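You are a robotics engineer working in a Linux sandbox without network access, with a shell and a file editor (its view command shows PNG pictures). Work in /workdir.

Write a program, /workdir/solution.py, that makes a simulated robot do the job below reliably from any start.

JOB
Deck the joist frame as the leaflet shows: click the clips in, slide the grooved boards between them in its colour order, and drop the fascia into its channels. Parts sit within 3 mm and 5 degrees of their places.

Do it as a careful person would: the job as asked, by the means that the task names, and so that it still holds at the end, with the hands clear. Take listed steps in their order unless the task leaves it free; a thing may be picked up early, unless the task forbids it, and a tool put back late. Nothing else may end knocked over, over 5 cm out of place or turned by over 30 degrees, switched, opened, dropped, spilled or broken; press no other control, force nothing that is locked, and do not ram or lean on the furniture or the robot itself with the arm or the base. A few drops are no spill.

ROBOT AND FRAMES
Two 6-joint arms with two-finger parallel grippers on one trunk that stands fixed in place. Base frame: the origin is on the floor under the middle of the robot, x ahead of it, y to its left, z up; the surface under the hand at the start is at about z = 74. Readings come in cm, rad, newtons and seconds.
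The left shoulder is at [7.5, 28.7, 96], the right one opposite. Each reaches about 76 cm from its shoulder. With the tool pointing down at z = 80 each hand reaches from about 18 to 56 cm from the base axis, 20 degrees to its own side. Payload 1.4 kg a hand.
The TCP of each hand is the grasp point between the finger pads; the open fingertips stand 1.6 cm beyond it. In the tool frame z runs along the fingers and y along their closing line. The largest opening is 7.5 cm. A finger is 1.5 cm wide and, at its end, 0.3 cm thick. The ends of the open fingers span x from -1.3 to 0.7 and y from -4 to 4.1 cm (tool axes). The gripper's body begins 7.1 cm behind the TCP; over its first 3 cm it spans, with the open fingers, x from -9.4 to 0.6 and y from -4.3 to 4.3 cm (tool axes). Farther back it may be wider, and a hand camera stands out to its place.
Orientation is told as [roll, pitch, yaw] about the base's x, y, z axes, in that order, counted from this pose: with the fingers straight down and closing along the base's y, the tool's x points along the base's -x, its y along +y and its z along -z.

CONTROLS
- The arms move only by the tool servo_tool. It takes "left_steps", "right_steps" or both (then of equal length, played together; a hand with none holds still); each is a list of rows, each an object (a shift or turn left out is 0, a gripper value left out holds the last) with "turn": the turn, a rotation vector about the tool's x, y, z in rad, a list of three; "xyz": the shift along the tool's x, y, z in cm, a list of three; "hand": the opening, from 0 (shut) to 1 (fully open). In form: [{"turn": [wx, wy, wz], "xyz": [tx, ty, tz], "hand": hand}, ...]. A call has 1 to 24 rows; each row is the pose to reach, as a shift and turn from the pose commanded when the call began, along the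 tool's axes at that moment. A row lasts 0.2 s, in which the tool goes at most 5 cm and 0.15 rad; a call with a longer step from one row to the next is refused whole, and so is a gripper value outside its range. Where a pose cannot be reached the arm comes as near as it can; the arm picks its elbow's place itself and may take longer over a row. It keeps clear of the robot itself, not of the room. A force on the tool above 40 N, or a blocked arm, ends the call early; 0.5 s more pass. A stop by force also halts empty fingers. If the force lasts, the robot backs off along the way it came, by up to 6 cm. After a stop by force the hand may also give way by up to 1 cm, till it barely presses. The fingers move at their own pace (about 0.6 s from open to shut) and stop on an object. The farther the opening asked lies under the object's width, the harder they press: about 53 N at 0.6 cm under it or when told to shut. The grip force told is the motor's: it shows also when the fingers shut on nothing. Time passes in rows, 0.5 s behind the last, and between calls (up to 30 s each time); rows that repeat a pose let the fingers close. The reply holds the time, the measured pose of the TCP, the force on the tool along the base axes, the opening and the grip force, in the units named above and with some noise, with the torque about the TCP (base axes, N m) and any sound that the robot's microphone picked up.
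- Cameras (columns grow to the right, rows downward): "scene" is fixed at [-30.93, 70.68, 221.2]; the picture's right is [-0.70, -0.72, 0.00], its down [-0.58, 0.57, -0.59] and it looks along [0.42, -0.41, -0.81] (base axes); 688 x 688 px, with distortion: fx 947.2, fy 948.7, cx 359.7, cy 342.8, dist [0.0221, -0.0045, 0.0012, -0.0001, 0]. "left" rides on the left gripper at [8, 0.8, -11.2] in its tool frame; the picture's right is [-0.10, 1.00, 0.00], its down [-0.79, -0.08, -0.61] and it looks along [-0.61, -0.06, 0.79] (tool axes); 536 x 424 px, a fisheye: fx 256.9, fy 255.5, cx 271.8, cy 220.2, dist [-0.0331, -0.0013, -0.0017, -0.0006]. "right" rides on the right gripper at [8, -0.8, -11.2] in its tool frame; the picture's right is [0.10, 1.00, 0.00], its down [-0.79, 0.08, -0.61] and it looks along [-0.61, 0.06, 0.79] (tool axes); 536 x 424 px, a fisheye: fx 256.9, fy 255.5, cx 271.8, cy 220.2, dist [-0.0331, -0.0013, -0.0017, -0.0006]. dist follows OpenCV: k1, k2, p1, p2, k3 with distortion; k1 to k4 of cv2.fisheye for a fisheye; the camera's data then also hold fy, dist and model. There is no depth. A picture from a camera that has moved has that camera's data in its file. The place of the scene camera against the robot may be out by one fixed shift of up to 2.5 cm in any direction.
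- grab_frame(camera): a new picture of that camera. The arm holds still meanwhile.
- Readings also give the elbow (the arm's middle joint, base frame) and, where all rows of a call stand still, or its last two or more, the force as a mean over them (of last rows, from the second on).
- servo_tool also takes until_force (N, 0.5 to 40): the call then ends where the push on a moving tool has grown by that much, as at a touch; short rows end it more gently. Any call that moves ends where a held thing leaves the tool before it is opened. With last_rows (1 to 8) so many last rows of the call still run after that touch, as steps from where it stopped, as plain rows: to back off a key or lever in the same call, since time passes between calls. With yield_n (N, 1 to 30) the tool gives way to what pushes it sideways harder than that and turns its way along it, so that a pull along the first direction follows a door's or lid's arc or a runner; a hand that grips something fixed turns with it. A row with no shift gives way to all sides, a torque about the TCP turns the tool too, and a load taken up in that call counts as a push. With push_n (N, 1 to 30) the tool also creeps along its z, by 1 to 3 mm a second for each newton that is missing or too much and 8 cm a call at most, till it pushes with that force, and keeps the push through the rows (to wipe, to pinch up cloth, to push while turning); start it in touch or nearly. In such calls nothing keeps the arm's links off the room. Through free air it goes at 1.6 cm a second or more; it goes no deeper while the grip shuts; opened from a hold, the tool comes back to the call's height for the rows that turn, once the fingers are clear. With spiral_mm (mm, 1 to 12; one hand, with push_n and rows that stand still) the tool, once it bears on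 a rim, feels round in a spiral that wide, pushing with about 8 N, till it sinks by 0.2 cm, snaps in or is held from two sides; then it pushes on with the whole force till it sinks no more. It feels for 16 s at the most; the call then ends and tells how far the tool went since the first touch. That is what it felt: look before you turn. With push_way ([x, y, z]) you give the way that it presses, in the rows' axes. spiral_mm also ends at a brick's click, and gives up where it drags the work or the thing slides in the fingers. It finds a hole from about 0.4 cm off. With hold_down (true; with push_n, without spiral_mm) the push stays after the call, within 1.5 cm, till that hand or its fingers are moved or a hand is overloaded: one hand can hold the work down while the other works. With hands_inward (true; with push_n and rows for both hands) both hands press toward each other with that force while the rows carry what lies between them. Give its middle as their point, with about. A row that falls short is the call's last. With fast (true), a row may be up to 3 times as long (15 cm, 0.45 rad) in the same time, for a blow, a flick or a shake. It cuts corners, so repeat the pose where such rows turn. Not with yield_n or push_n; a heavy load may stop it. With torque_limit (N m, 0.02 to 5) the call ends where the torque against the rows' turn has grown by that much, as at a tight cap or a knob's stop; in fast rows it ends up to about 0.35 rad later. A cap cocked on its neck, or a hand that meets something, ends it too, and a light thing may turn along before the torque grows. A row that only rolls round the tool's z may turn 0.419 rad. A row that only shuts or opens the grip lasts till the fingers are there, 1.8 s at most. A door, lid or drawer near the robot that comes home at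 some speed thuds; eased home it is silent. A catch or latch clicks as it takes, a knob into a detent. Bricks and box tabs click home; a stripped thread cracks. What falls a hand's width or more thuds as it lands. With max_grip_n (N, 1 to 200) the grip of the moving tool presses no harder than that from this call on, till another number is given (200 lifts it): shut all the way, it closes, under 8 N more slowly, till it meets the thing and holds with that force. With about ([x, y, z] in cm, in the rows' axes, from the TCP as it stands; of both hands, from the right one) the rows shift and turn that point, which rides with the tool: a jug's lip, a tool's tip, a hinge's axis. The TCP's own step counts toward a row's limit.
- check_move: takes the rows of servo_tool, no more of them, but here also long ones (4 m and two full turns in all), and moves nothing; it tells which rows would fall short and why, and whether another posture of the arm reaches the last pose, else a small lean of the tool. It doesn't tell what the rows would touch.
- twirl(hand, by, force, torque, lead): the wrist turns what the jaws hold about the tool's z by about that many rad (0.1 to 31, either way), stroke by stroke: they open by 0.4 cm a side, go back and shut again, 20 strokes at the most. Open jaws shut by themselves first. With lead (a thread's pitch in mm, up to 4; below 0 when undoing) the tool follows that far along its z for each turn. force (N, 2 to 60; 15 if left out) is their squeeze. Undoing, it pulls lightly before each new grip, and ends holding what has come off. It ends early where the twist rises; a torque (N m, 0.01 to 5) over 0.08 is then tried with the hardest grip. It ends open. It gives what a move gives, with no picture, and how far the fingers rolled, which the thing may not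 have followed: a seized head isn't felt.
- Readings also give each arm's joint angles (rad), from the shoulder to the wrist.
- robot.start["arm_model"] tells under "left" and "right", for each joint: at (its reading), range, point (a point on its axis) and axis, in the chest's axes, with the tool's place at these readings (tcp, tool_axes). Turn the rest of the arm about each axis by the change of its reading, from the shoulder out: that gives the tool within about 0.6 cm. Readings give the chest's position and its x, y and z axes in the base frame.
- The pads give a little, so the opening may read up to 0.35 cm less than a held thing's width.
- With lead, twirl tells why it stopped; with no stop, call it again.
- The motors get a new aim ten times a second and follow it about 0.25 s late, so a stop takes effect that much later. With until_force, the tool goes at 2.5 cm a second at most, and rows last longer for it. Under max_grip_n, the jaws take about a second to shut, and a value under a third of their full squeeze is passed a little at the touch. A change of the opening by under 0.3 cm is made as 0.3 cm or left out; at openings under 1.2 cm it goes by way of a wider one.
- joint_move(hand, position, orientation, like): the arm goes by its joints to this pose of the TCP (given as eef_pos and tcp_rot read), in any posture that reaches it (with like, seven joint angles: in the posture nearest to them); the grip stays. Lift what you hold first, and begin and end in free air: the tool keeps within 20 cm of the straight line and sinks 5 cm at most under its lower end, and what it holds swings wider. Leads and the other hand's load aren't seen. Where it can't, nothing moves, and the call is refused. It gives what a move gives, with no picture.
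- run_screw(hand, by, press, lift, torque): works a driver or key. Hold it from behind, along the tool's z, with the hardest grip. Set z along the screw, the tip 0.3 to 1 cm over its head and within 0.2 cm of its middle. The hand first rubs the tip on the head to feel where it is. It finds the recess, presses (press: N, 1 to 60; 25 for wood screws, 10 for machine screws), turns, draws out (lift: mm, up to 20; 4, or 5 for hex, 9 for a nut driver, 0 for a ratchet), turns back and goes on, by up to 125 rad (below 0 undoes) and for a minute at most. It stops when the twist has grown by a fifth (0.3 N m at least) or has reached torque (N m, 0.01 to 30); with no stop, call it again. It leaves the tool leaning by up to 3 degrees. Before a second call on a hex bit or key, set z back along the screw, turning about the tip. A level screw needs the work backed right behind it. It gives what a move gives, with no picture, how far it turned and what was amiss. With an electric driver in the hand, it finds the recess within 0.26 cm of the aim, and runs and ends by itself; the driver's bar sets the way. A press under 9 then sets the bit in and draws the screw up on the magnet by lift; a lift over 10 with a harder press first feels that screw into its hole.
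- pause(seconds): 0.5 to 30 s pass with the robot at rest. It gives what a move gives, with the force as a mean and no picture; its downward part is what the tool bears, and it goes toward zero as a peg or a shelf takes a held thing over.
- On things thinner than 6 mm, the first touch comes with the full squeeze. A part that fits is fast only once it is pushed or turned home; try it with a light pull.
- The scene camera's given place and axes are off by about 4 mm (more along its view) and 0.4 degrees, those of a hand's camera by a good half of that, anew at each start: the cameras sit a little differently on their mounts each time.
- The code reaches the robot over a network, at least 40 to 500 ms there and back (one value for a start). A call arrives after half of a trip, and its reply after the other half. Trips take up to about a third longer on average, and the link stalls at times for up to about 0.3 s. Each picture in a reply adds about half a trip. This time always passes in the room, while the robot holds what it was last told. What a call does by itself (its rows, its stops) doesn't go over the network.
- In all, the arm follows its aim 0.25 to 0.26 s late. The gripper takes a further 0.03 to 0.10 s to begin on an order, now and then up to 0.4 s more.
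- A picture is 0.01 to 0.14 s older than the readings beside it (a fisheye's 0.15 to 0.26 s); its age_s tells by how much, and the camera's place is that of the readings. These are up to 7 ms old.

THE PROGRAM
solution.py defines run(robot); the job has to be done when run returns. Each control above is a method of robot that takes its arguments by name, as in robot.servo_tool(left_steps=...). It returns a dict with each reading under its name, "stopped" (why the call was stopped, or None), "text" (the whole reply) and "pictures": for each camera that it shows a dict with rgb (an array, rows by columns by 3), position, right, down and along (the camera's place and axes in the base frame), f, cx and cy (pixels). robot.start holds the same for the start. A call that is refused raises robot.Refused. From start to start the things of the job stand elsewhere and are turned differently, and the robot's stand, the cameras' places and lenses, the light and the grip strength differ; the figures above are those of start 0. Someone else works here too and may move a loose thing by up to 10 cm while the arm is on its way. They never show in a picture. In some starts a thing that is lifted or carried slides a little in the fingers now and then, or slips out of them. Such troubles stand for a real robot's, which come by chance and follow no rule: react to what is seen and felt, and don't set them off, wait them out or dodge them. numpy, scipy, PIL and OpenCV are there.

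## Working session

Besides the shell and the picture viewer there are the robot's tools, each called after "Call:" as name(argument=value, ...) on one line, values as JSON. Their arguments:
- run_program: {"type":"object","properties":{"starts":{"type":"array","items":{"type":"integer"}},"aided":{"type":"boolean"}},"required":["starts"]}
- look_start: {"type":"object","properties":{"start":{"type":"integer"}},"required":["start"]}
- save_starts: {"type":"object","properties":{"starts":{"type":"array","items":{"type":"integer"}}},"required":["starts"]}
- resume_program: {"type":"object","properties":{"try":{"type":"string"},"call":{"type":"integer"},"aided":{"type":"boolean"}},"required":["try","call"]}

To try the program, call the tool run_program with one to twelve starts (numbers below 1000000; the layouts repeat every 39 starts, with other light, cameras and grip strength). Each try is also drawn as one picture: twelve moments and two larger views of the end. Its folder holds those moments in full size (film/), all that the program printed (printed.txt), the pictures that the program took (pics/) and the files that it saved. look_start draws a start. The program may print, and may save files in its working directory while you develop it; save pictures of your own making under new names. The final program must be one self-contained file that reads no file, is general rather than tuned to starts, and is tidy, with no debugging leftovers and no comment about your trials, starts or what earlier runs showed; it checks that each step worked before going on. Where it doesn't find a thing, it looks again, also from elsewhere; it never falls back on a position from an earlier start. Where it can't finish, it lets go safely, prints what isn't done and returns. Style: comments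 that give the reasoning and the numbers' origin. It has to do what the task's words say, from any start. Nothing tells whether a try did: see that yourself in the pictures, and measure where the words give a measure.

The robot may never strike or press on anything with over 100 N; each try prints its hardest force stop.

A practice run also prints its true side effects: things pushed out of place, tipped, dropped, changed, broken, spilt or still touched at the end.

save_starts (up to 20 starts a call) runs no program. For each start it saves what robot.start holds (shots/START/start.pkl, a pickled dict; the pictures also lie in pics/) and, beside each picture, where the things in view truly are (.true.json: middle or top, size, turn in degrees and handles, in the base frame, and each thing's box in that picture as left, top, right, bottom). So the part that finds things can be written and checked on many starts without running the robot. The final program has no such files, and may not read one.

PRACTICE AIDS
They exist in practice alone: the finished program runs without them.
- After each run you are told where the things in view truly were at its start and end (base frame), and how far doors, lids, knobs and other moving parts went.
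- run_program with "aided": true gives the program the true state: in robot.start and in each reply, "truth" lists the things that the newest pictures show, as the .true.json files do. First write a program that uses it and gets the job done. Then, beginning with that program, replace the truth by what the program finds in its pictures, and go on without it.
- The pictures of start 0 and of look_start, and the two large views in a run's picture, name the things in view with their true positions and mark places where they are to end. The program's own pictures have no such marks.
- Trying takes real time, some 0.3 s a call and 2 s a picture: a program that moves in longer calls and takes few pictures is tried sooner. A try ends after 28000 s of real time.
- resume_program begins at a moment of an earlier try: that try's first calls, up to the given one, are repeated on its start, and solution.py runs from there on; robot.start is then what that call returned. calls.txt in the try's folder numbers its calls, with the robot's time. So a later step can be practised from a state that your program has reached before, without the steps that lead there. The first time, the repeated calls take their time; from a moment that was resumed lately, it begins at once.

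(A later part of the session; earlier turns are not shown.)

```bash
cd /workdir && cat src/30_parts.py && cat ctx.sh last.sh ed.py
```

```text
# ---------------------------------------------------------------------------
# The kit's measures, taken from pictures of it from several sides
# ---------------------------------------------------------------------------

TABLE = 74.0
# Frame axes: origin on the joists' top amid the eight slots, x towards the back stop, y to the left.
FRAME_HEIGHT = 5.0
JOIST_X, JOIST_HALF = 5.0, 1.91
SLOT_YS = (9.6, 3.2, -3.2, -9.6)
SLOT_HALF = (0.8, 0.3)
RAIL_IN, RAIL_OUT, RAIL_FRONT, RAIL_BACK = 11.52, 13.67, -8.55, 10.45
STOP_X, STOP_TOP = 8.55, 2.9
FRAME_BOXES = [((-10.65, RAIL_BACK), (-RAIL_OUT, RAIL_OUT), (-FRAME_HEIGHT, 0)),
               ((-8.5, RAIL_BACK), (-RAIL_IN, RAIL_IN), (0, STOP_TOP))]
FRAME_SOLIDS = [((x - JOIST_HALF, x + JOIST_HALF), (-RAIL_IN, RAIL_IN), (-FRAME_HEIGHT, 0)) for x in (-JOIST_X, JOIST_X)] + \
               [((RAIL_FRONT, RAIL_BACK), y, (-FRAME_HEIGHT, 0)) for y in ((-RAIL_OUT, -RAIL_IN), (RAIL_IN, RAIL_OUT))] + \
               [((STOP_X, RAIL_BACK), (-RAIL_IN, RAIL_IN), (-FRAME_HEIGHT, STOP_TOP))]
LEAFLET_BOX = ((17, 35), (-34, 16), (-FRAME_HEIGHT, 22))  # it stands behind the frame and leans away
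# The robot's own platform and shoulders, in base axes, with the margin that it keeps from them.
ROBOT_BOXES = [((-15, 15.7), (-45.5, 45.5), (TABLE, 90))] + [((0, 10.5), (y - 4.5, y + 4.5), (90, 104)) for y in (-30, 30)]
BOARD = (17.0, 5.6, 2.5)
HOME = 0.15  # a board counts as home this near the back stop: half of what the job allows
# Holder axes: origin amid its top, x along the clips' fins.
HOLDER_SEATS = [(x, y) for x in (-2.5, 2.5) for y in (5.7, 1.9, -1.9, -5.7)]
# Clip axes: origin where the fin stands on the wood, x along the fin.
CLIP_TOP, CLIP_TENON = 2.45, 1.2
CLIP_BOX = ((-1.3, 1.3), (-0.95, 0.95), (-CLIP_TENON, CLIP_TOP))


def prism(plan, heights):
    """Corners of an upright prism whose plan is mirrored about x and y."""
    return np.array([(a * x, b * y, z) for x, y in plan for a in (1, -1) for b in (1, -1) for z in heights])


CLIP_PARTS = [prism([(0.77, 0.29)], (-CLIP_TENON, 0)),          # tenon
              prism([(0.81, 0.34), (1.3, 0.1)], (0, CLIP_TOP)),  # fin
              prism([(0.55, 0.94), (1.3, 0.6)], (1.14, 1.34))]   # wings


def clip_solids(x, y, z=0.0):
    """Boxes round a standing clip's fin and wings, with 1.5 mm to spare."""
    return [((x - 1.45, x + 1.45), (y - 0.45, y + 0.45), (z - 0.2, z + CLIP_TOP + 0.15)),
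            ((x - 1.45, x + 1.45), (y - 1.1, y + 1.1), (z + 0.95, z + 1.55))]


def laid_box(lane, short, spare=0.0):
    """The box round a board that lies in a lane, this far short of the back stop."""
    return grown(((STOP_X - short - BOARD[0], STOP_X - short), (lane - BOARD[1] / 2, lane + BOARD[1] / 2), (0, BOARD[2])), spare)


def frame_shape(extra_solids=(), extra_edges=()):
    edges = list(extra_edges)
    for x in (-JOIST_X, JOIST_X):
        for s in (-1, 1):
            edges.append(((x + s * JOIST_HALF, -RAIL_IN, 0), (x + s * JOIST_HALF, RAIL_IN, 0), (-s, 0, 0), 30))
            for y in SLOT_YS:
                dx, dy = s * SLOT_HALF[0], s * SLOT_HALF[1]
                edges.append(((x - 0.6, y + dy, 0), (x + 0.6, y + dy, 0), (0, s, 0), 4))
                edges.append(((x + dx, y - 0.1, 0), (x + dx, y + 0.1, 0), (s, 0, 0), 1))
    for s in (-1, 1):
        inner, outer = s * RAIL_IN, s * RAIL_OUT
        edges += [((RAIL_FRONT, outer, 0), (RAIL_BACK, outer, 0), (0, -s, 0), 30),
                  ((-3, inner, 0), (3, inner, 0), (0, s, 0), 10),
                  ((RAIL_FRONT, inner, 0), (-7, inner, 0), (0, s, 0), 3),
                  ((RAIL_FRONT, inner, 0), (RAIL_FRONT, outer, 0), (1, 0, 0), 5),
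                  ((STOP_X, inner, STOP_TOP), (RAIL_BACK, inner, STOP_TOP), (0, -s, 0), 3)]
    edges.append(((STOP_X, -RAIL_IN, STOP_TOP), (STOP_X, RAIL_IN, STOP_TOP), (1, 0, 0), 24))
    return Shape(edges, WOOD, FRAME_SOLIDS + list(extra_solids))


class Thing:
    """A loose box on the table. Its axes start amid its top; `T` is where it was last seen.

    `colour` is the shade of its top, and `spread` how far its hue may stray from that.
    """

    def __init__(self, name, size, tint, colour, spread=0.12):
        self.name, self.size, self.tint, self.colour, self.spread = name, size, tint, np.array(colour), spread
        self.box = ((-size[0] / 2, size[0] / 2), (-size[1] / 2, size[1] / 2), (-size[2], 0))
        self.height = TABLE + size[2]
        self.solids = []
        self.T = None

    def rest_at(self, T):
        self.T = shift(*T[:2, 3], self.height) @ spin(yaw=heading(T))

    def shape(self, seen=None):
        """The top's edges. Given its pose before the camera, those over a side in sight go by brightness."""
        edges, half = [], np.array([self.size[0] / 2, self.size[1] / 2, 0])
        for axis in (0, 1):
            run = half * np.eye(3)[1 - axis]
            for out in (np.eye(3)[axis], -np.eye(3)[axis]):
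                edges.append((half * out - run, half * out + run, -out, max(6, int(3 * self.size[1 - axis]))))
        shape = Shape(edges, self.tint, self.solids)
        if seen is not None:
            ways = inv(seen)[:3, 3] - shape.points
            # The side's height as an angle; 0.008 rad are two pixels.
            shape.tints[self.size[2] * (ways * -shape.bright).sum(1) / (ways ** 2).sum(1) > 0.008] = LIGHT
        return shape

    def likeness(self, colours):
        # The arms' shadows can halve the brightness, but leave the hue alone.
        return np.exp(-0.5 * norm((shade(colours) - self.colour) / (0.6, self.spread, self.spread), axis=-1) ** 2)

    def shows(self, view, fit):
        """Whether a fit has most of the outline in sight, on edges and round the right colour."""
        points = self.shape().points
        inner = apply(fit.T, np.vstack([0.4 * points, 0.85 * points]))
        pixels = view.project(inner[view.shows(inner)])
        likeness = np.quantile(self.likeness(sample(view.colour, pixels)), 0.7) if len(pixels) else 0
        print(f'   {self.name} {fit.share:.2f}/{fit.count} like {likeness:.2f}')  #DBG
        return fit.count > 0.6 * len(points) and fit.share > 0.75 and likeness > 0.3


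# Outline of the open right gripper as its camera sees it (tool axes; the left one is its mirror
# image): per finger the pad's far edge and the outer edge, each from the tip back.
FINGER_OUTLINES = {
    -1: ([(0.26, -3.78, 1.79), (-1.15, -3.75, 1.04), (-4.47, -3.92, -2.98)],
         [(0.58, -4.02, 1.59), (0.60, -4.50, -1.19), (0.52, -6.12, -4.90), (0.35, -6.27, -6.10)]),
    1: ([(0.33, 3.82, 1.73), (-0.75, 3.74, 1.39), (-5.04, 3.97, -3.61)],
        [(0.64, 4.01, 1.44), (0.64, 4.48, -1.20), (0.65, 6.28, -5.55)])}
FULL_GAP = 7.5


def finger_lines(mirror, gap):
    """Per finger: its side (+-1 along the tool's y) and both outlines at this opening."""
    for side, lines in FINGER_OUTLINES.items():
        closing = (0, side * (gap - FULL_GAP) / 2, 0)
        yield side * mirror, [(np.array(line) + closing) * (1, mirror, 1) for line in lines]


def hand_hull(mirror, gap):
    """Balls (centre in tool axes, radius) round the camera, its bracket, the wrist, the fingers and the body."""
    balls = [(8.8, -0.7 * mirror, -12.3, 2.0), (4, 0, -13, 1.0), (0, 0, -21, 4.5)]
    for s in (-1, 1):
        balls += [(x, s * (gap / 2 + r), z, r) for x, z, r in ((0, 1.3, 0.15), (0.2, -1.2, 0.4), (-2.6, -1.2, 0.4),
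                                                               (0, -3.5, 0.8), (-0.6, -5.5, 1.2), (-6, -5.5, 1.2))]
        balls.append((-8.4, s * 3.3, -8, 1.2))
    return np.array(balls)


def hand_boxes(gap):
    """Boxes (tool axes) round the fingers' ends, their roots, the body, the wrist and the camera."""
    tips, roots = gap / 2 + 0.9, gap / 2 + 2.6
    return [((-3.4, 0.9), (-tips, tips), (-1.3, 1.9)), ((-6.5, 0.9), (-roots, roots), (-7, -1.3)),
            ((-9.6, 2), (-5, 5), (-10.5, -6.5)), ((-6, 6), (-6, 6), (-28, -10.5)), ((0, 10.3), (-2.3, 2.3), (-14, -10.6))]


def finger_shape(mirror, gap):
    edges = []
    for side, lines in finger_lines(mirror, gap):
        for line, bright in zip(lines, (-side, side)):
            for a, b in zip(line, line[1:]):
                edges.append((a + 0.1 * (b - a), b - 0.1 * (b - a), (0, bright, 0), 8))
    return Shape(edges, LIGHT)


#!/bin/bash
# usage: ctx.sh run pattern nth before after [keepmoves]
f=$(ls -d /workdir/runs/${1}* | tail -1)/trace.txt
n=$(grep -n -- "$2" $f | sed -n ${3:-1}p | cut -d: -f1)
sed -n "$((n-${4:-12})),$((n+${5:-0}))p" $f | sed -e 's/ \+/ /g' -e 's/\[ /[/g' -e 's/ \]/]/g' | awk '/^ ?pic /{p=$2; next} {if(p!=""){printf "#%s",p; p=""} print}' | cut -c1-${W:-200}
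#!/bin/bash
# trace of run dir prefix $1 (newest by default), cut to $2 columns
d=$(ls -d /workdir/runs/${1}* | tail -1); cut -c1-${2:-190} $d/trace.txt
def sub(f,a,b,n=1):
    s=open('src/'+f).read(); assert s.count(a)>=1,(f,a); assert n!=1 or s.count(a)==1,(f,a,s.count(a)); open('src/'+f,'w').write(s.replace(a,b))
def cut(f,a,z,b):
    """replace from start of a up to (not including) z"""
    s=open('src/'+f).read(); assert s.count(a)==1,(f,a,s.count(a)); i=s.index(a); j=s.index(z,i+1) if z else len(s); open('src/'+f,'w').write(s[:i]+b+s[j:])
```

```bash
cd /workdir && cat src/20_vision.py
```

```text
# ---------------------------------------------------------------------------
# Seeing: the edges of a known shape are fitted to a hand camera's picture
# ---------------------------------------------------------------------------

# Colour mixes in which a thing's top face stands out from its sides and the table.
WOOD = (1.0, 0.0, -0.45)
LIGHT = (0.5, 0.35, 0.15)
RED = (1.2, -1.0, -0.2)
WARM = (1.5, 0.0, -1.2)  # the grey board is as bright as the table, but a sixth richer in red against blue
HUE_WEIGHTS = np.float32([1, 2, 2])  # for the three parts of a shade
MID = 128.0              # pictures are scaled so that the table has this value in all three colours

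# The table within the arms' reach, in cells as wide as two pixels are from a lookout.
CELL = 0.4
GRID = np.stack(np.meshgrid(np.arange(10, 85, CELL), np.arange(-58, 66, CELL), indexing='ij'), -1)


class View:
    """One fisheye picture, with a mask of the pixels that the hand does not cover."""

    def __init__(self, picture, table_colour):
        self.rgb = picture['rgb']
        self.colour = cv2.GaussianBlur(self.rgb * np.float32(MID / table_colour), (0, 0), 0.7)
        self.focal = np.array([picture['f'], picture['fy']])
        self.centre = np.array([picture['cx'], picture['cy']])
        self.dist = np.array(picture['dist'], float)
        self.free = np.zeros(self.rgb.shape[:2], np.uint8)
        # The lens draws a disc of about one focal length in radius.
        cv2.circle(self.free, tuple(int(c) for c in self.centre), int(0.99 * picture['f']), 1, -1)
        self.free[:3] = self.free[-3:] = 0
        self.blocks = []  # (pose before the camera, boxes) of other things that may stand in the way

    def bend(self, angle):
        a2, k = angle * angle, self.dist
        return 1 + a2 * (k[0] + a2 * (k[1] + a2 * (k[2] + a2 * k[3])))

    def project(self, points):
        r = np.hypot(points[..., 0], points[..., 1]) + 1e-9
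        angle = np.minimum(np.arctan2(r, points[..., 2]), 1.6)
        return points[..., :2] * (angle * self.bend(angle) / r)[..., None] * self.focal + self.centre

    def rays(self, pixels):
        xy = (np.asarray(pixels, float) - self.centre) / self.focal
        r = norm(xy, axis=-1, keepdims=True) + 1e-9
        angle = r
        for _ in range(6):
            angle = r / self.bend(angle)
        return np.concatenate([xy * np.sin(angle) / r, np.cos(angle)], axis=-1)

    def cover(self, points, margin=4):
        """Mask the convex outline of these points (camera frame) and a margin in pixels."""
        pairs = (points[:, None] + points[None]).reshape(-1, 3) / 2  # straight edges bulge in a fisheye
        hull = cv2.convexHull(self.project(pairs).astype(np.int32))
        cv2.fillConvexPoly(self.free, hull, 0)
        cv2.polylines(self.free, [hull], True, 0, 2 * margin + 1)

    def sees(self, pixels):
        return sample(self.free, pixels, cv2.INTER_NEAREST) > 0

    def shows(self, points):
        """Which of these points (camera frame) are in sight."""
        seen = self.sees(self.project(points))
        for T, boxes in self.blocks:
            seen &= ~behind(apply(inv(T), points), inv(T)[:3, 3], boxes)
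        return seen

    def mix(self, tint):
        return self.colour @ np.float32(tint)

    def from_above(self, image, camera, height):
        """The image laid onto GRID at this height, and which cells are in sight."""
        pixels = self.project(apply(inv(camera), np.dstack([GRID, np.full(GRID.shape[:2], height)])))
        return sample(image, pixels), self.sees(pixels)


def shade(colours):
    """Logs of green, red/green and green/blue, all 0 for the table."""
    red, green, blue = np.moveaxis(np.log(np.maximum(colours, 2) / MID), -1, 0)
    return np.stack([green, red - green, green - blue], -1)


def sample(image, pixels, how=cv2.INTER_LINEAR):
    flat = np.asarray(pixels, np.float32).reshape(-1, 2)
    n = len(flat)
    grid = np.resize(flat, (n // 1000 + 1, 1000, 2))  # remap takes no side over 32767
    values = cv2.remap(image, grid, None, how).reshape((-1,) + image.shape[2:])[:n]
    return values.reshape(np.shape(pixels)[:-1] + image.shape[2:])


class Shape:
    """Sample points on a rigid thing's edges, and the boxes that can hide them.

    An edge is (start, end, bright, count); `bright` points from the edge into
    the side that looks brighter in `tint`.
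    """

    def __init__(self, edges, tint, solids=()):
        points, along, bright = [], [], []
        for a, b, side, count in edges:
            a, b = np.array(a, float), np.array(b, float)
            for t in (np.arange(count) + 0.5) / count:
                points.append(a + t * (b - a))
                along.append((b - a) / norm(b - a))
                bright.append(side)
        self.points, self.along, self.bright = np.array(points), np.array(along), np.array(bright, float)
        self.tint, self.solids = tint, list(solids)
        self.tints = np.tile(tint, (len(points), 1))  # per sample, for edges that show in another mix

    def only(self, keep):
        self.points, self.along, self.bright, self.tints = (a[keep] for a in (self.points, self.along, self.bright, self.tints))
        return self

    def outline(self, view, T):
        """Pixels of the samples, their normals towards the bright side, and which are in sight."""
        pixels = view.project(apply(T, self.points))
        along = view.project(apply(T, self.points + 0.02 * self.along)) - pixels
        normals = along[:, ::-1] * [-1, 1] / (norm(along, axis=1, keepdims=True) + 1e-9)
        side = view.project(apply(T, self.points + 0.02 * self.bright)) - pixels
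        normals *= np.sign((normals * side).sum(1, keepdims=True) + 1e-12)
        return pixels, normals, view.shows(apply(T, self.points)) & ~behind(self.points, inv(T)[:3, 3], self.solids)


def silhouette(view, T, parts, spacing=0.12):
    """The outline of a dark thing made of convex parts, as it shows from about this pose."""
    flats = [view.project(apply(T, part)).astype(np.float32) for part in parts]
    hulls = [cv2.convexHull(flat, returnPoints=False).ravel() for flat in flats]
    eye, edges = inv(T)[:3, 3], []
    for part, hull in zip(parts, hulls):
        for a, b in zip(part[hull], part[np.roll(hull, 1)]):
            out = np.cross(b - a, a - eye)
            out *= np.sign(out @ (a - part.mean(0))) / norm(out)
            # Blur rounds the corners, so the last millimetre at either end is left out.
            length = norm(np.cross(b - a, a - eye)) / norm(a - eye)
            if length > 0.25:
                trim = (b - a) * 0.08 / length
                edges.append((a + trim, b - trim, out, max(1, round((length - 0.16) / spacing))))
    shape = Shape(edges, LIGHT)
    outside = view.project(apply(T, shape.points + 0.08 * shape.bright))
    keep = [all(cv2.pointPolygonTest(flat[hull], tuple(pixel), False) < 0 for flat, hull in zip(flats, hulls))
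            for pixel in outside]
    return shape.only(keep)


def behind(points, eye, boxes):
    """Which points are hidden from the eye by one of the boxes (shrunk so their own edges show)."""
    way = eye - points
    way[np.abs(way) < 1e-9] = 1e-9
    hidden = np.zeros(len(points), bool)
    for box in boxes:
        low, high = np.array(box, float).T
        a, b = (low + 0.03 - points) / way, (high - 0.03 - points) / way
        enter, leave = np.minimum(a, b).max(1), np.maximum(a, b).min(1)
        hidden |= (leave > np.maximum(enter, 0)) & (enter < 1)
    return hidden


def edge_offsets(image, tints, pixels, normals, reach, weak=0.06):
    """Offset in pixels along each normal to the clearest dark-to-bright step, and whether there is one."""
    steps = np.arange(-reach - 1.5, reach + 1.51, 0.5)
    across = normals[:, ::-1] * [-1.2, 1.2]
    lines = pixels[:, None] + steps[None, :, None] * normals[:, None]
    colours = sum(sample(image, lines + k * across[:, None], cv2.INTER_CUBIC) for k in (-1, 0, 1)) / 3
    profile = (colours * tints[:, None]).sum(2)
    rise, steps = profile[:, 4:] - profile[:, :-4], steps[2:-2]
    mid = rise[:, 1:-1]
    peaks = (mid >= rise[:, :-2]) & (mid >= rise[:, 2:]) & (mid > weak * (np.abs(profile[:, 3:-3]) + 25))
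    merit = np.where(peaks, np.sqrt(np.abs(mid)) * np.exp(-0.5 * (steps[1:-1] / reach) ** 2), 0)
    rows, k = np.arange(len(pixels)), merit.argmax(1) + 1
    a, b, c = rise[rows, k - 1], rise[rows, k], rise[rows, k + 1]
    return steps[k] + 0.25 * (a - c) / np.minimum(a - 2 * b + c, -1e-6), merit.max(1) > 0


def nudged(T, step):
    return T @ pose(step[:3], turned(step[3:]))


class Fit:
    """A shape's pose in the camera frame; `share` of the `count` samples in sight lie on an edge."""

    def __init__(self, T, share, count):
        self.T, self.share, self.count = T, share, count

    def hits(self):
        return self.share * self.count


def refine(view, shape, guess, slack, reaches=(6, 4, 3, 2, 2), start=None):
    """Gauss-Newton fit of a pose to the picture's edges.

    `slack` holds the expected errors of the guess along (cm) and about
    (degrees) the shape's own axes; they settle what the edges leave open.
    """
    prior = 1 / np.r_[slack[:3], np.radians(slack[3:])] ** 2
    T = guess if start is None else start
    for reach in reaches:
        pixels, normals, seen = shape.outline(view, T)
        offsets, found = edge_offsets(view.colour, shape.tints, pixels, normals, reach)
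        slope = np.stack([((view.project(apply(T, shape.points + 0.01 * axis)) - pixels) * normals).sum(1) / 0.01
                          for axis in np.eye(3)], 1)
        J = np.hstack([slope, np.cross(shape.points, slope)])
        drift = inv(guess) @ T
        drift = np.r_[drift[:3, 3], rotvec(drift)]
        step = np.zeros(6)
        for scale in (reach, reach / 2, reach / 4, reach / 4):
            # Edges are good to about 0.5 px; far outliers count next to nothing.
            weight = (seen & found) / (1 + ((offsets - J @ step) / scale) ** 2) ** 2 / 0.5 ** 2
            step = np.linalg.solve(J.T @ (weight[:, None] * J) + np.diag(prior), J.T @ (weight * offsets) - prior * drift)
        T = nudged(T, step)
    hits = seen & found & (np.abs(offsets - J @ step) < 0.9)
    return Fit(T, hits.sum() / max(seen.sum(), 1), int(seen.sum()))


def search(view, shape, guess, slack, radius=24, starts=1):
    """Like refine, but first slides the outline over the picture by up to `radius` pixels.

    Further starts are drawn from the slack, for guesses that are off in scale or turn too.
    """
    tints, kinds = np.unique(shape.tints, axis=0, return_inverse=True)
    images = [cv2.GaussianBlur(view.mix(tint), (0, 0), 1.5) for tint in tints]
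    slopes = [np.dstack(np.gradient(image)[::-1]) / (np.abs(image)[..., None] + 25) * view.free[..., None] for image in images]
    span = np.arange(-radius, radius + 1, 2.0)
    slides = np.stack(np.meshgrid(span, span), -1).reshape(-1, 2)
    draws = np.random.default_rng(0).normal(size=(starts, 6)) * np.r_[slack[:3], np.radians(slack[3:])]
    draws[0] = 0
    fits = []
    for draw in draws:
        T = nudged(guess, draw)
        pixels, normals, seen = shape.outline(view, T)
        if seen.sum() < 8:
            continue
        merit = 0
        for kind, slope in enumerate(slopes):
            own = seen & (kinds.ravel() == kind)
            merit += np.tanh((sample(slope, pixels[own] + slides[:, None]) * normals[own]).sum(2) / 0.04).sum(1)
        pixels = pixels[seen]
        slide = slides[np.argmax(merit * (1 - 0.1 * (slides ** 2).sum(1) / radius ** 2))]
        before, after = view.rays(pixels.mean(0)), view.rays(pixels.mean(0) + slide)
        T = pose((after - before) * norm(apply(T, shape.points[seen].mean(0)))) @ T
        fits.append(refine(view, shape, guess, slack, (8, 6, 4, 3, 2, 2), T))
    return max(fits, key=Fit.hits, default=Fit(guess, 0.0, 0))


def box_outline(size, T):
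    """The edges of a box (axes amid its top) that show when it stands like this before the camera."""
    half, axes, edges = np.array(size) / 2 - 0.03, np.eye(3), []  # the edges are slightly rounded
    middle = -size[2] / 2 * axes[2]
    eye = inv(T)[:3, 3] - middle
    for a, b, c in ((0, 1, 2), (0, 2, 1), (1, 2, 0)):
        for sa, sb in ((1, 1), (1, -1), (-1, 1), (-1, -1)):
            spot, run = sa * half[a] * axes[a] + sb * half[b] * axes[b], (half[c] - 0.15) * axes[c]
            way = eye - spot
            # How wide the two faces look (rad; below 0 when turned away). One of under 4 px blurs into its edge.
            widths = np.array([sa * way[a] * size[b], sb * way[b] * size[a]]) / (way @ way)
            if widths.max() > 0 and not 0 < widths.min() < 0.015:
                inward = np.cross(run, way) / norm(np.cross(run, way))
                edges.append((middle + spot - run, middle + spot + run, inward * np.sign(-inward @ spot), int(np.clip(4 * size[c], 6, 45))))
    return Shape(edges, LIGHT)


def track(view, thing, guess, slack):
    """Fit a box against any background: its edges are where its own hue gives way to any other colour.

    Poses are drawn from the slack, then ever closer round the best ones, and the last are refined.
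    """
    def own(shades):
        # The hue of its top, give or take 0.2. On its sides that deepens, and the wood's glow makes it yellower.
        off = shades[..., 1:] - np.clip(shades[..., 1:], thing.colour[1:], 2.5 * thing.colour[1:] + (0, 0.5))
        return np.exp(-(norm(off, axis=-1) / 0.27) ** 4)

    spread, draw = np.r_[slack[:3], np.radians(slack[3:])], np.random.default_rng(0).normal
    shape, best = box_outline(thing.size, guess), np.zeros((1, 6))
    _, normals, seen = shape.outline(view, guess)
    blocked = ~seen & view.sees(view.project(apply(guess, shape.points)))
    for scale, width, keep in ((1, 4, 40), (0.4, 3, 20), (0.2, 2.5, 10), (0.1, 2, 4)):
        shades = cv2.GaussianBlur(shade(view.colour), (0, 0), width / 3)
        tries = np.vstack([best, np.resize(best, (2000, 6)) + scale * draw(size=(2000, 6))])
        moves = tries * spread
        pixels = view.project(apply(guess, shape.points @ turned(moves[:, 3:]).transpose(0, 2, 1) + moves[:, None, :3]))
        inside, outside = (sample(shades, pixels + way * normals) for way in (width, -width))
        steps = np.tanh(norm((inside - outside) * HUE_WEIGHTS, axis=-1) / 0.2) * own(inside)
        # A sample out of sight counts like a doubtful edge, and a far-fetched pose has to be clearly better.
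        merit = np.where(view.sees(pixels) & ~blocked, steps, 0.5).mean(1)
        best = tries[np.argsort(0.004 * (tries ** 2).sum(1) - merit)[:keep]]
    fits = []
    for move in best * spread:
        T = nudged(guess, move)
        for reaches in ((3, 2), (2, 2)):
            shape = box_outline(thing.size, T)
            pixels, normals, _ = shape.outline(view, T)
            inside, outside = (sample(view.colour, pixels + way * normals) for way in (2.5, -2.5))
            change = inside - outside
            change = 3 * change - 2 * change.mean(1, keepdims=True)  # hue counts threefold: grain and shadows leave it alone
            distinct = (norm((shade(inside) - shade(outside)) * HUE_WEIGHTS, axis=1) > 0.05) & (own(shade(inside)) > 0.3)
            shape.tints = distinct[:, None] * change / (norm(change, axis=1, keepdims=True) + 1e-9)
            fit = refine(view, shape, guess, slack, reaches, T)
            T = fit.T
        fits.append(fit)
    return max(fits, key=Fit.hits)


def sweep(view, camera, height, shape, yaws, likeness=None, keep=1):
    """Level poses anywhere on the table at which the shape's top edges show best, with their merits.

    `likeness` is an image of how well each pixel's colour suits the thing's top.
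    """
    top, seen = view.from_above(view.mix(shape.tint), camera, height)
    top = cv2.GaussianBlur(top, (0, 0), 1.0)
    slope = np.dstack(np.gradient(top)) / (np.abs(top)[..., None] + 25)
    slope *= (cv2.erode(seen.astype(np.uint8), np.ones((3, 3))) / (norm(slope, axis=2) + 0.03))[..., None]
    on_top = np.abs(shape.points[:, 2]) < 0.01
    points, inward = shape.points[on_top], shape.bright[on_top]
    reach = int(norm(points, axis=1).max() / CELL) + 2

    def summed(image, spots, weights):
        kernel = np.zeros((2 * reach + 1, 2 * reach + 1), np.float32)
        np.add.at(kernel, tuple(np.round(spots[:, :2] / CELL).astype(int).T + reach), weights)
        return cv2.filter2D(image.astype(np.float32), -1, kernel, borderType=cv2.BORDER_CONSTANT) / len(spots)

    if likeness is not None:
        likeness = view.from_above(likeness, camera, height)[0] * seen
    merits = []
    for yaw in yaws:
        T, merit = spin(yaw=yaw), 0
        for axis in (0, 1):
            merit += summed(slope @ T[:2, axis], apply(T, points), inward[:, axis])
        if likeness is not None:
            merit = np.maximum(merit, 0) * summed(likeness, apply(T, np.vstack([0.3 * points, 0.7 * points])), 1)
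        merits.append(merit)
    best, which, found = np.max(merits, 0), np.argmax(merits, 0), []
    for _ in range(keep):
        cell = np.unravel_index(best.argmax(), best.shape)
        found.append((best[cell], shift(*GRID[cell], height) @ spin(yaw=yaws[which[cell]])))
        best[norm(GRID - GRID[cell], axis=2) < 2] = -1
    return found
```

```bash
cd /workdir && cat x9.py; ls runs | tail -12; cat k1.py | head -60
```

```text
def job(room):
    L,R=room.hands
    room.go(L,room.lookout(L,ASIDE)); h=R; out=[]
    for x,y,lean in ((40,-8,30),(42,5,45),(34,-14,10)):
        room.go(h,tool_at((x,y,80),lean),0.0); h.move(tool_at((x,y,76),lean),pace=1); base=h.aim
        for d in ((0,0,-2),(0,0,-4),(0.8,0,-4),(-0.8,0,-4),(0,1,-4),(0,-1,-4),(0,0,-4),(0,0,-2),(0,0,2)):
            for rot in ((0,0,0),(3,0,0),(0,4,0),(0,0,4)) if d==(0,0,-4) else ((0,0,0),):
                a=pose(base[:3,3]+d,(spin(*rot)@base)[:3,:3]); h.follow([a],pace=1,rest=4)
                out.append(dict(aim=a,reading=h.reading,q=h.joints,F=h.force,M=np.array(h.reply['right_wrist_torque']),stopped=h.reply['stopped']))
    pickle.dump((out,h.robot.start['arm_model']),open('probe.pkl','wb'))
def run(robot): dev_run(robot,job)
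023_start11
023_start15
023_start21
023_start3
024_start15
025_start15
026_start15
027_start11
027_start14
027_start15
027_start37
028_start11
from plan import *
room=mkroom(11); h=room.left; print(np.degrees(h.arm.limits))
L=getlog=pickle.load(open('runs/023_start11/log.pkl','rb'))
h.twist=turned(np.radians([-1.7,-3.2,-2.1]))
for lean in (10,20,25,30,35):
    for x in (46,41.6,40,38):
        j=h.arm.solve(h.as_read(tool_at((x,-11.2,85.4),lean)))
        print(lean,x,None if j is None else np.degrees(j).round(0),h.reaches(tool_at((x,-11.2,85.4),lean)))
```

```bash
cd /workdir && W=230 ./ctx.sh 027_start11 Setback 1 14 0; echo ......; W=230 ./ctx.sh 027_start11 Setback 3 25 3
```

```text
 clip 0.91/44 moved [0.06 0.01 0.] [0.04 -0.94 0.27]
 frame 0.87/188 offset [-0.29 0.03 0.32] twist [1.41 -0.99 0.63]
 clip at [0.04 -0.11 1.41] [0.07 -0.86 -0.01]
 r t=226.4 n=13 at [62.11 -1.68 83.76] lag [0.24 -0.04 0.92] F [-2.1 -1.2 1.4] gap 0.55/51 
#38 clip 0.98/46 moved [-0. -0. -0.04] [-0.03 1.22 0.23]
 frame 0.88/184 offset [-0.3 0.05 0.29] twist [1.52 -1.04 0.78]
 clip at [0. 0.01 1.65] [0.26 0.43 0.56]
 r t=228.9 n=7 at [62.27 -1.6 82.22] lag [0.41 0.02 1.15] F [0.3 0.7 2.5] gap 0.55/52 
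 clip at [0.19 0.07 0.14] [0.35 0.03 0.41]
 r t=232.0 n=24 at [62.28 -1.71 82.25] lag [0.42 -0.09 13.18] F [2.9 0.8 -0.3] gap 0.55/51 {'until_force': 22} ["stopped in row 12 (right hand): the force on the tool changed by as much as was asked; the commanded pose now lies on
 r t=235.6 n=24 at [62.26 -1.58 82.2] lag [-0.02 0.13 11.95] F [2.2 0.8 1.6] gap 0.58/51 {'until_force': 30} ["stopped in row 14 (right hand): the force on the tool changed by as much as was asked; the commanded pose now lies on t
 r t=237.1 n=3 at [62.36 -1.55 82.16] lag [0.1 0.03 -0.04] F [1.3 1.7 0.3] gap 1.68/0 
 r t=238.9 n=5 at [61.55 -1.7 85.] lag [0.08 -0.2 -0.81] F [0.4 -0.3 -1.2] gap 1.68/0 
Setback: the clip does not click.
......
 clip at [0.11 -0. 0.33] [0.41 0.96 -0.06]
 r t=499.6 n=24 at [62.29 -8.26 82.3] lag [0.17 -0.19 12.12] F [1.3 0.6 1.1] gap 0.55/51 {'until_force': 22} ["stopped in row 13 (right hand): the force on the tool changed by as much as was asked; the commanded pose now lies on t
 r t=503.9 n=24 at [62.33 -8.21 82.18] lag [0.04 0.05 11.88] F [1.9 1.2 -1.5] gap 0.55/51 {'until_force': 30} ['heard: snap', "stopped in row 18 (right hand): the force on the tool changed by as much as was asked; the commanded po
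 r t=505.4 n=3 at [62.39 -8.31 82.2] lag [0.06 -0.1 0.02] F [2.5 0.1 1.1] gap 1.66/0 
 r t=507.2 n=5 at [61.65 -8.45 84.79] lag [-0.02 -0.28 -1.14] F [1.5 -0.1 -0.3] gap 1.66/0 
MARK clip 3 call 291 t 507.2
HOP ('seat', (-2.5, -1.9)) right 30 (5.0, -9.6)
 r t=511.8 n=15 at [50.91 -36.96 83.97] lag [0.19 -0.03 -0.21] F [-0.2 -0.5 1.] gap 1.66/0 
#83 clip holder 1.00/133 moved [-0.39 0.16 -0.17] [0.58 1.11 0.61]
 at [53.67 -34.92 76.] [0. 0. 2.26] twist [1.08 -2.18 0.64]
 r t=513.9 n=5 at [50.59 -36.88 80.96] lag [0.16 0.03 -0.24] F [1.2 0.4 1.1] gap 1.66/0 
#84 clip holder 1.00/117 moved [-0.04 -0.01 0.02] [0.01 0.14 0.01]
 at [53.66 -34.93 76.] [0. 0. 2.27] twist [1.08 -2.32 0.65]
 r t=515.7 n=3 at [50.62 -36.95 79.16] lag [0.17 0.03 -0.26] F [0.1 1. 0.7] gap 1.66/0 
 grasp off [-0.33 0. 1.48] [-179.92 30.15 -179.99]
 r t=517.3 n=3 at [50.67 -36.94 79.23] lag [0.22 0.04 -0.19] F [-1.3 -0.2 1.] gap 0.55/51 
 held [1.13 0. 3.08] [180. -30.15 180.] tip [-0.28 0. 1.55] [180. 30.15 180.]
 r t=519.2 n=6 at [50.31 -36.98 81.35] lag [-0.14 0. -1.07] F [-2.6 1.7 -1.] gap 0.55/51 
 r t=522.8 n=14 at [60.74 -14.98 86.7] lag [-0.02 0. -0.03] F [-0.2 -0.5 1.1] gap 0.55/51 
#85 clip 0.96/50 moved [0.14 0.01 0.06] [0.2 -1.86 0.14]
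 frame 0.97/188 offset [-0.19 0.04 0.27] twist [1.59 -1.5 0.41]
 clip at [-1.9 -0.33 4.37] [1.59 -1.11 0.22]
Setback: the right arm does not reach that far.
! 96.3 522.8 the right arm does not reach that far
 r t=524.7 n=3 at [59.55 -15.34 85.45] lag [-0.21 -0.1 -1.24] F [2. 0.6 0.] gap 0.55/51 
```

```bash
cd /workdir && W=200 ./ctx.sh 027_start11 Setback 3 0 45; grep -n "HOP" runs/027_start11/trace.txt
```

```text
Setback: the right arm does not reach that far.
! 96.3 522.8 the right arm does not reach that far
 r t=524.7 n=3 at [59.55 -15.34 85.45] lag [-0.21 -0.1 -1.24] F [2. 0.6 0.] gap 0.55/51 
#86 clip 0.86/49 moved [0.01 -0.02 -0.] [0.21 -0.11 -0.11]
 frame 0.96/197 offset [-0.16 0.05 0.19] twist [1.71 -1.46 0.31]
 clip at [-3.11 -0.86 3.17] [0.89 0.71 0.04]
Setback: the right arm does not reach that far.
! 96.3 524.7 the right arm does not reach that far
 r t=526.6 n=3 at [59.84 -15.12 87.26] lag [0.08 0.1 0.57] F [-7.8 -2.6 -1.4] gap 0.55/50 
#87 clip 0.98/49 moved [-0. 0.01 -0.] [0.23 0.15 0.08]
 frame 0.96/200 offset [-0.15 -0. 0.28] twist [1.69 -1.54 0.3]
 clip at [-2.77 -0.74 5.16] [0.3 -0.44 -0.01]
Setback: the right arm does not reach that far.
! 96.3 526.6 the right arm does not reach that far
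 r t=528.3 n=3 at [59.87 -15.19 87.4] lag [0.12 0.02 0.71] F [-0.5 -0.5 -0.2] gap 0.55/50 
#88 clip 0.96/49 moved [0.01 0. -0.01] [0.1 0.17 0.04]
 frame 0.96/200 offset [-0.17 0.02 0.23] twist [1.63 -1.47 0.29]
 clip at [-2.76 -0.73 5.16] [0.39 -0.26 0.04]
 r t=530.7 n=15 at [61.23 -14.95 86.94] lag [-1.27 -0.51 3.8] F [-1.1 -0.6 0.3] gap 0.55/52 ["right hand out of reach, approached as far as the arm can: row 6 (row 6: the arm can't take that pose from
#89 clip 0.98/49 moved [0.05 -0. -0.04] [-0.36 0.15 -0.11]
 frame 0.97/147 offset [1.41 0.78 2.95] twist [2.84 -5.47 0.45]
 clip at [0.37 0.28 7.45] [0.44 -2.38 0.63]
 r t=532.4 n=16 at [62.66 -14.12 90.53] lag [0.09 0.32 6.64] F [-1.8 -0.2 -0.2] gap 0.55/51 ["right hand out of reach, approached as far as the arm can: row 2 (row 2: the arm can't take that pose from
#90 clip 0.98/50 moved [-0.07 0.01 -0.08] [0.04 3.42 0.09]
 frame 0.48/141 offset [1.41 0.78 2.95] twist [2.84 -5.47 0.45]
Setback: the frame does not show.
! 96.3 532.4 the frame does not show
 r t=534.5 n=4 at [63.57 -14.08 88.74] lag [1.13 0.36 1.96] F [-9. -2.1 -1.1] gap 0.55/51 
 swinging 0.7460087496981346
#91 clip 0.82/50 moved [0.1 0. 0.04] [0.03 -2.44 -0.05]
 frame 0.33/180 offset [1.41 0.78 2.95] twist [2.84 -5.47 0.45]
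Setback: the frame does not show.
! 96.3 536.1 the frame does not show
 r t=538.2 n=4 at [61.02 -15.15 85.66] lag [-0.5 -0.44 -1.12] F [1.2 1.6 0.6] gap 0.55/51 
#92 clip 0.67/49 moved [0. 0.01 -0.02] [0.09 -0.21 0.06]
 frame 0.34/216 offset [1.41 0.78 2.95] twist [2.84 -5.47 0.45]
Setback: the frame does not show.
! 96.3 538.2 the frame does not show
 r t=542.3 n=14 at [50.47 -36.88 83.16] lag [-0.2 0.06 -0.07] F [0.9 -0.6 0.3] gap 0.55/50 
39:HOP ('seat', (-2.5, 5.7)) right 30 (-5.0, 3.2)
78:HOP ('slot', (-5.0, 3.2)) left 45 (5.0, 9.6)
113:HOP ('seat', (-2.5, 1.9)) right 35 (5.0, -9.6)
147:HOP ('slot', (5.0, -9.6)) right 50 (5.0, 3.2)
188:HOP ('slot', (5.0, 3.2)) right 50 (5.0, 3.2)
232:HOP ('slot', (5.0, 3.2)) right 50 (5.0, 3.2)
273:HOP ('slot', (5.0, 3.2)) right 50 (5.0, 3.2)
307:HOP ('slot', (5.0, 3.2)) right 50 (5.0, 3.2)
347:HOP ('slot', (5.0, 3.2)) right 50 (5.0, 3.2)
381:HOP ('slot', (5.0, 3.2)) right 50 (5.0, 3.2)
419:HOP ('slot', (5.0, 3.2)) right 50 (5.0, 3.2)
465:HOP ('slot', (5.0, 3.2)) right 50 (5.0, 3.2)
499:HOP ('seat', (2.5, 5.7)) right 35 (5.0, -9.6)
533:HOP ('slot', (5.0, -9.6)) right 40 (5.0, -3.2)
573:HOP ('seat', (-2.5, -1.9)) right 30 (5.0, -9.6)
```

```bash
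cd /workdir && n=$(grep -n "FETCH red" runs/027_start37/trace.txt | head -1 | cut -d: -f1); W=190 ./ctx.sh 027_start37 "FETCH red" 1 0 62
```

```text
FETCH red board left 0 (2.2, 0) (np.float64(5.500000000000026), 0)
 r t=427.0 n=9 at [28.19 -45.05 102.04] lag [0.19 -0.05 0.04] F [-0.6 1. -0.9] gap 7.5/0 
 l t=430.4 n=14 at [28.07 43.69 82.37] lag [0.15 -0.29 0.27] F [0.3 0.3 0.1] gap 6.88/0 
#71 red board 1.00/134 moved [0.33 -0.37 0.23] [-1.46 -1.57 -0.2]
 at [32.34 39.53 76.5] [0. 0. -45.93] twist [1.47 -2.22 1.97]
 l t=432.0 n=5 at [27.92 44.13 78.99] lag [0.17 -0.28 0.15] F [-1.9 -1.4 0.9] gap 6.88/0 
#72 red board 0.99/102 moved [-0.01 -0.08 0.04] [0.1 -0.02 -0.29]
 at [32.26 39.46 76.5] [0. 0. -46.21] twist [1.42 -2.14 1.97]
 l t=433.5 n=4 at [27.83 44.17 76.16] lag [0.17 -0.19 0.21] F [-0.1 -0.4 1.1] gap 6.88/0 
 grasp off [-0.06 0.05 -0.] [0.01 0.57 -0.08]
 l t=434.9 n=3 at [27.74 44.08 76.01] lag [0.08 -0.28 0.06] F [1. -0.3 1.6] gap 5.58/51 
 l t=436.2 n=4 at [27.43 43.96 78.63] lag [-0.23 -0.4 -0.32] F [0.5 -0.6 -4.1] gap 5.58/51 
 l t=440.6 n=19 at [19.39 8.64 84.27] lag [0.31 -0.02 0.11] F [-0.8 0.1 -0.1] gap 5.58/50 
POST 0.050 apart 6.9 [-2. -19. 17.] lean 20 yaw 40
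 r t=449.6 n=16 at [41.37 -10.54 95.78] lag [0.05 -0.17 -0.22] F [-1.2 -0.9 0.3] gap 1.55/0 
#73 frame 0.96/132 offset [-0.02 -0.05 -0.15] twist [-1.53 -0.24 -1.05]
 watch 0.88/120 off [0.44 -0.22 -0.59] [-0.98 -2.04 -0.81]
 l t=451.3 n=4 at [20.36 8.85 82.61] lag [0.01 0.06 0.12] F [-2.7 1.2 -0.6] gap 5.58/51 
 l t=452.2 n=2 at [20.66 8.5 82.56] lag [0.01 -0.1 0.1] F [-0.3 1.1 -1.1] gap 5.58/51 
#74 frame 0.95/121 offset [-0.04 -0.03 -0.1] twist [-1.6 -0.28 -1.04]
 watch 0.74/125 off [0.1 -0.15 -0.02] [-0.17 0.06 -0.08]
 nose [-7.19 -0.33 0.58] [-0.16 -0.09 0.31]
 l t=453.5 n=2 at [20.69 8.76 82.48] lag [0.15 -0.17 -0.01] F [0.6 -0.9 -1.9] gap 5.58/50 
 l t=454.5 n=2 at [20.58 8.79 82.59] lag [0.17 -0.18 -0.06] F [1.3 -1.2 -2.2] gap 5.58/51 
#75 frame 0.96/122 offset [-0.04 -0.02 -0.12] twist [-1.59 -0.29 -1.04]
 watch 0.78/125 off [0.1 -0. 0.02] [-0.17 -0.04 -0.08]
 nose [-7.17 -0.03 0.6] [-0.22 -0.02 0.34]
 nose [-7.17 -0.03 0.6] [-0.22 -0.02 0.34]
 nose [-7.17 -0.03 0.6] [-0.22 -0.02 0.34]
 l t=460.2 n=24 at [21.83 9.25 81.79] lag [-1.3 0.29 0.34] F [-4.6 -0.5 -0.8] gap 5.58/51 
 nose [-6.07 0.11 -0.86] [0.19 2.43 -0.93]
 l t=462.1 n=7 at [20.45 8.66 82.76] lag [0.04 -0.31 0.11] F [0.8 -0.1 -1.7] gap 5.58/51 
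 l t=463.1 n=2 at [20.48 9. 82.64] lag [0.07 -0.21 0.15] F [-1.3 1.7 -0.7] gap 5.58/51 
 l t=464.0 n=2 at [20.43 9.02 82.67] lag [0.04 -0.09 0.23] F [-0.3 0.6 -1.8] gap 5.58/51 
#76 frame 0.96/121 offset [-0.06 0.02 -0.16] twist [-1.51 -0.34 -1.06]
 watch 0.75/125 off [0.13 0.03 0.01] [-0.08 -0.14 -0.03]
 nose [-7.17 0.21 0.78] [0.4 -0.43 0.1]
 l t=465.4 n=2 at [20.29 8.92 82.48] lag [0.03 0.02 0.22] F [-0.6 0.4 -1.3] gap 5.58/51 
#77 frame 0.96/121 offset [-0.05 0.03 -0.15] twist [-1.51 -0.33 -1.03]
 watch 0.77/126 off [0.1 0.02 0.] [-0.01 0.15 0.29]
 nose [-7.22 0.13 0.54] [0.51 -0.16 0.22]
 nose [-7.22 0.13 0.54] [0.51 -0.16 0.22]
 nose [-7.22 0.13 0.54] [0.51 -0.16 0.22]
 l t=471.1 n=24 at [21.79 9.17 81.47] lag [-1.24 0.27 0.36] F [-4.5 0.1 1.4] gap 5.58/51 
 nose [-5.86 0.16 -1.13] [1.2 2.22 -0.72]
 l t=473.0 n=7 at [20.37 8.56 82.3] lag [0.11 -0.34 0.04] F [0.3 -0.1 -1.9] gap 5.58/50 
 l t=474.0 n=2 at [20.14 8.86 82.73] lag [0.01 -0.31 0.08] F [-0.6 -0.4 -0.5] gap 5.58/51 
#78 frame 0.98/121 offset [-0.08 0.07 -0.19] twist [-1.48 -0.42 -1.07]
 watch 0.77/126 off [0.16 -0.02 -0.03] [-0.15 0.36 0.08]
 nose [-7.26 0.02 0.55] [-0.33 0.77 0.29]
 nose [-7.26 0.02 0.55] [-0.33 0.77 0.29]
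 nose [-7.26 0.02 0.55] [-0.33 0.77 0.29]
 l t=479.7 n=24 at [22.28 8.93 81.9] lag [-0.66 -0.24 0.4] F [-3. 0. 0.5] gap 5.58/51 
 nose [-5.14 -0.28 -0.34] [-0.11 0.98 -1.09]
 nose [-5.14 -0.28 -0.34] [-0.11 0.98 -1.09]
```

```bash
cd /workdir && W=170 ./ctx.sh 027_start37 "FETCH red" 1 -63 112
```

```text
./ctx.sh: line 5: n--63: arithmetic syntax error in expression (error token is "63")
```

```bash
cd /workdir && W=170 ./ctx.sh 027_start37 "FETCH red" 1 0 112 | tail -n +57
```

```text
#79 frame 1.00/117 offset [-0.05 0.07 -0.15] twist [-1.47 -0.29 -1.]
 watch 0.46/72 off [-0.04 0.34 0.38] [0.05 -1.23 0.44]
 watch 0.86/96 off [-0.57 -0.1 0.98] [0.64 -7.95 0.28]
 nose [-5.35 0.16 -0.75] [2.17 7.69 -4.29]
 miss [0. 0. 0.] [-2.91 -9.29 4.64]
 l t=484.9 n=9 at [22.79 9.61 80.7] lag [-7.05 0.96 0.43] F [-10.9 -3.9 1.2] gap 5.58/51 
#80 frame 0.96/122 offset [-0.08 0.07 -0.13] twist [-1.51 -0.35 -1.]
 watch 0.81/99 off [0.02 -0.14 0.37] [0.03 -0.54 0.23]
 nose [-5.07 0.07 -0.43] [-0.39 -1.87 -1.16]
 miss [0. 0. 0.] [0.39 0.06 1.17]
 l t=486.2 n=2 at [22.72 9.39 80.68] lag [-7.13 0.9 0.4] F [-9.7 -4.5 -0.8] gap 5.58/51 
#81 frame 0.96/122 offset [-0.07 0.07 -0.15] twist [-1.48 -0.35 -0.99]
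 watch 0.80/97 off [-0. -0.03 0.08] [-0.06 -0.01 0.01]
 nose [-5.12 0.18 -0.36] [-0.22 -1.91 0.18]
 miss [0. 0. 0.] [0.22 0.12 -0.17]
 nose [-5.12 0.18 -0.36] [-0.22 -1.91 0.18]
 l t=489.8 n=13 at [23.28 10.02 81.68] lag [-11.73 1.54 1.4] F [-22.8 -1.8 0.3] gap 5.58/51 
 l t=492.7 n=12 at [23.78 10.17 82.43] lag [-15.19 1.7 2.15] F [-32.2 -0.5 0.4] gap 5.58/50 
#82 frame 0.93/115 offset [-0.01 0.04 -0.16] twist [-1.35 -0.21 -0.84]
 watch 0.49/90 off [-0.01 -0.12 -0.11] [0.05 0.72 -0.]
 watch 0.52/79 off [0.09 0.28 0.53] [0.03 -1.53 2.42]
 nose [-5.51 0.7 -3.4] [2.75 16.35 -1.44]
 l t=494.9 n=5 at [23.51 10.22 80.98] lag [-12.17 1.74 0.7] F [-19.6 -2.6 -3.7] gap 5.58/51 
Setback: the red board does not show in the fingers.
! 494.9 449.6 the red board does not show in the fingers
 l t=496.4 n=5 at [31.89 9.16 81.79] lag [-3.79 0.68 -1.49] F [-3.5 -1. -7.5] gap 5.58/50 ['heard: pop']
! 496.4 ['heard: pop']
 r t=500.3 n=16 at [28.18 -45.05 101.9] lag [0.18 -0.05 -0.1] F [-0.4 0.5 -1.5] gap 1.55/0 
 l t=503.8 n=14 at [33.01 12.79 87.39] lag [4.82 -0.62 0.33] F [10.8 -3.9 0.3] gap 5.83/51 ['heard: pop, pop']
! 503.8 ['heard: pop, pop']
 l t=506.9 n=13 at [36.72 14.26 85.45] lag [10.77 -1.72 5.89] F [9.6 7.4 17.1] gap 5.78/51 
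 l t=509.4 n=16 at [37.79 14.21 85.64] lag [11.84 -1.77 8.08] F [-1.4 0.9 0.5] gap 5.67/52 ["left hand out of reach, approached as far as the arm can: row 7 (row 7: the a
 l t=512.9 n=15 at [38.87 12.82 84.77] lag [1.08 -1.39 4.87] F [-9.1 -1.5 25.4] gap 5.6/48 ['stops so far: 1']
 l t=514.5 n=14 at [39.5 12.68 85.38] lag [1.71 -1.53 10.06] F [-1.7 -0.6 3.] gap 5.62/48 ['stops so far: 2, the hardest at 42 N', 'stopped in row 5 (left hand): the forc
 put [3.3 14.14 8.8] [43.63 -3.03 3.11]
 l t=515.8 n=3 at [39.69 12.59 85.55] lag [0.19 -0.09 0.17] F [-1. -1. 4.8] gap 6.9/0 ['stops so far: 2, the hardest at 42 N']
 l t=517.8 n=7 at [39.5 12.69 89.14] lag [0. 0.01 -1.24] F [0.4 0.7 0.] gap 6.92/0 ['stops so far: 2, the hardest at 42 N']
 l t=522.2 n=19 at [31.4 27.28 100.52] lag [0.4 0.28 -1.48] F [-0.2 0.1 -0.1] gap 6.92/0 ['stops so far: 2, the hardest at 42 N']
 l t=523.5 n=3 at [31.4 27.32 100.55] lag [0. 0.04 0.03] F [0.9 -0.5 -0.2] gap 7.5/0 ['stops so far: 2, the hardest at 42 N']
 r t=525.9 n=9 at [31.07 -27.13 101.83] lag [0.07 -0.13 -0.17] F [-0.3 -0.2 -0.4] gap 1.55/0 ['stops so far: 2, the hardest at 42 N']
 r t=527.5 n=3 at [31.08 -27.14 101.8] lag [0.08 -0.14 -0.2] F [0. -0.5 0.3] gap 7.5/0 ['stops so far: 2, the hardest at 42 N']
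#84 frame 0.74/192 offset [0.09 -0.03 0.41] twist [-0.26 -2.16 2.1]
 frame 0.61/141 offset [-0.01 0.04 -0.16] twist [-1.35 -0.21 -0.84]
```

```bash
cd /workdir && cat q1.py w1.py; python q1.py 027_start37 -6,-6.4 78 79 80 81 && echo ok
```

```text
from dv import *
import sys
L=getlog(sys.argv[1]); ims=[]
fx,fy=map(float,sys.argv[2].split(','))
for i in map(int,sys.argv[3:]):
    l=L[i]; v=mkview(l); v.blocks=l['blocks']
    c=v.project(apply(inv(l['camera'])@l['frame'],(fx,fy,1)))
    ims.append(overlay(v,[],(c[0]-60,c[1]-45,c[0]+60,c[1]+45),5,label=i))
sheet(ims,3,'v/a.png')
from dv import *
import sys
def wv(run,idx,cols=2,k=1.6,box=(20,0,516,400),out='v/a.png'):
    L=getlog(run); ims=[]
    for i in idx:
        l=L[i]; v=mkview(l); items=[]
        if 'blocks' in l:
            v.blocks=l['blocks']; items=[(box_outline(l['size'],l['held']),l['held'])]
        ims.append(overlay(v,items,box,k,label=i))
    sheet(ims,cols,out)
if __name__=='__main__': wv(sys.argv[1],[int(a) for a in sys.argv[2:]])
ok
```

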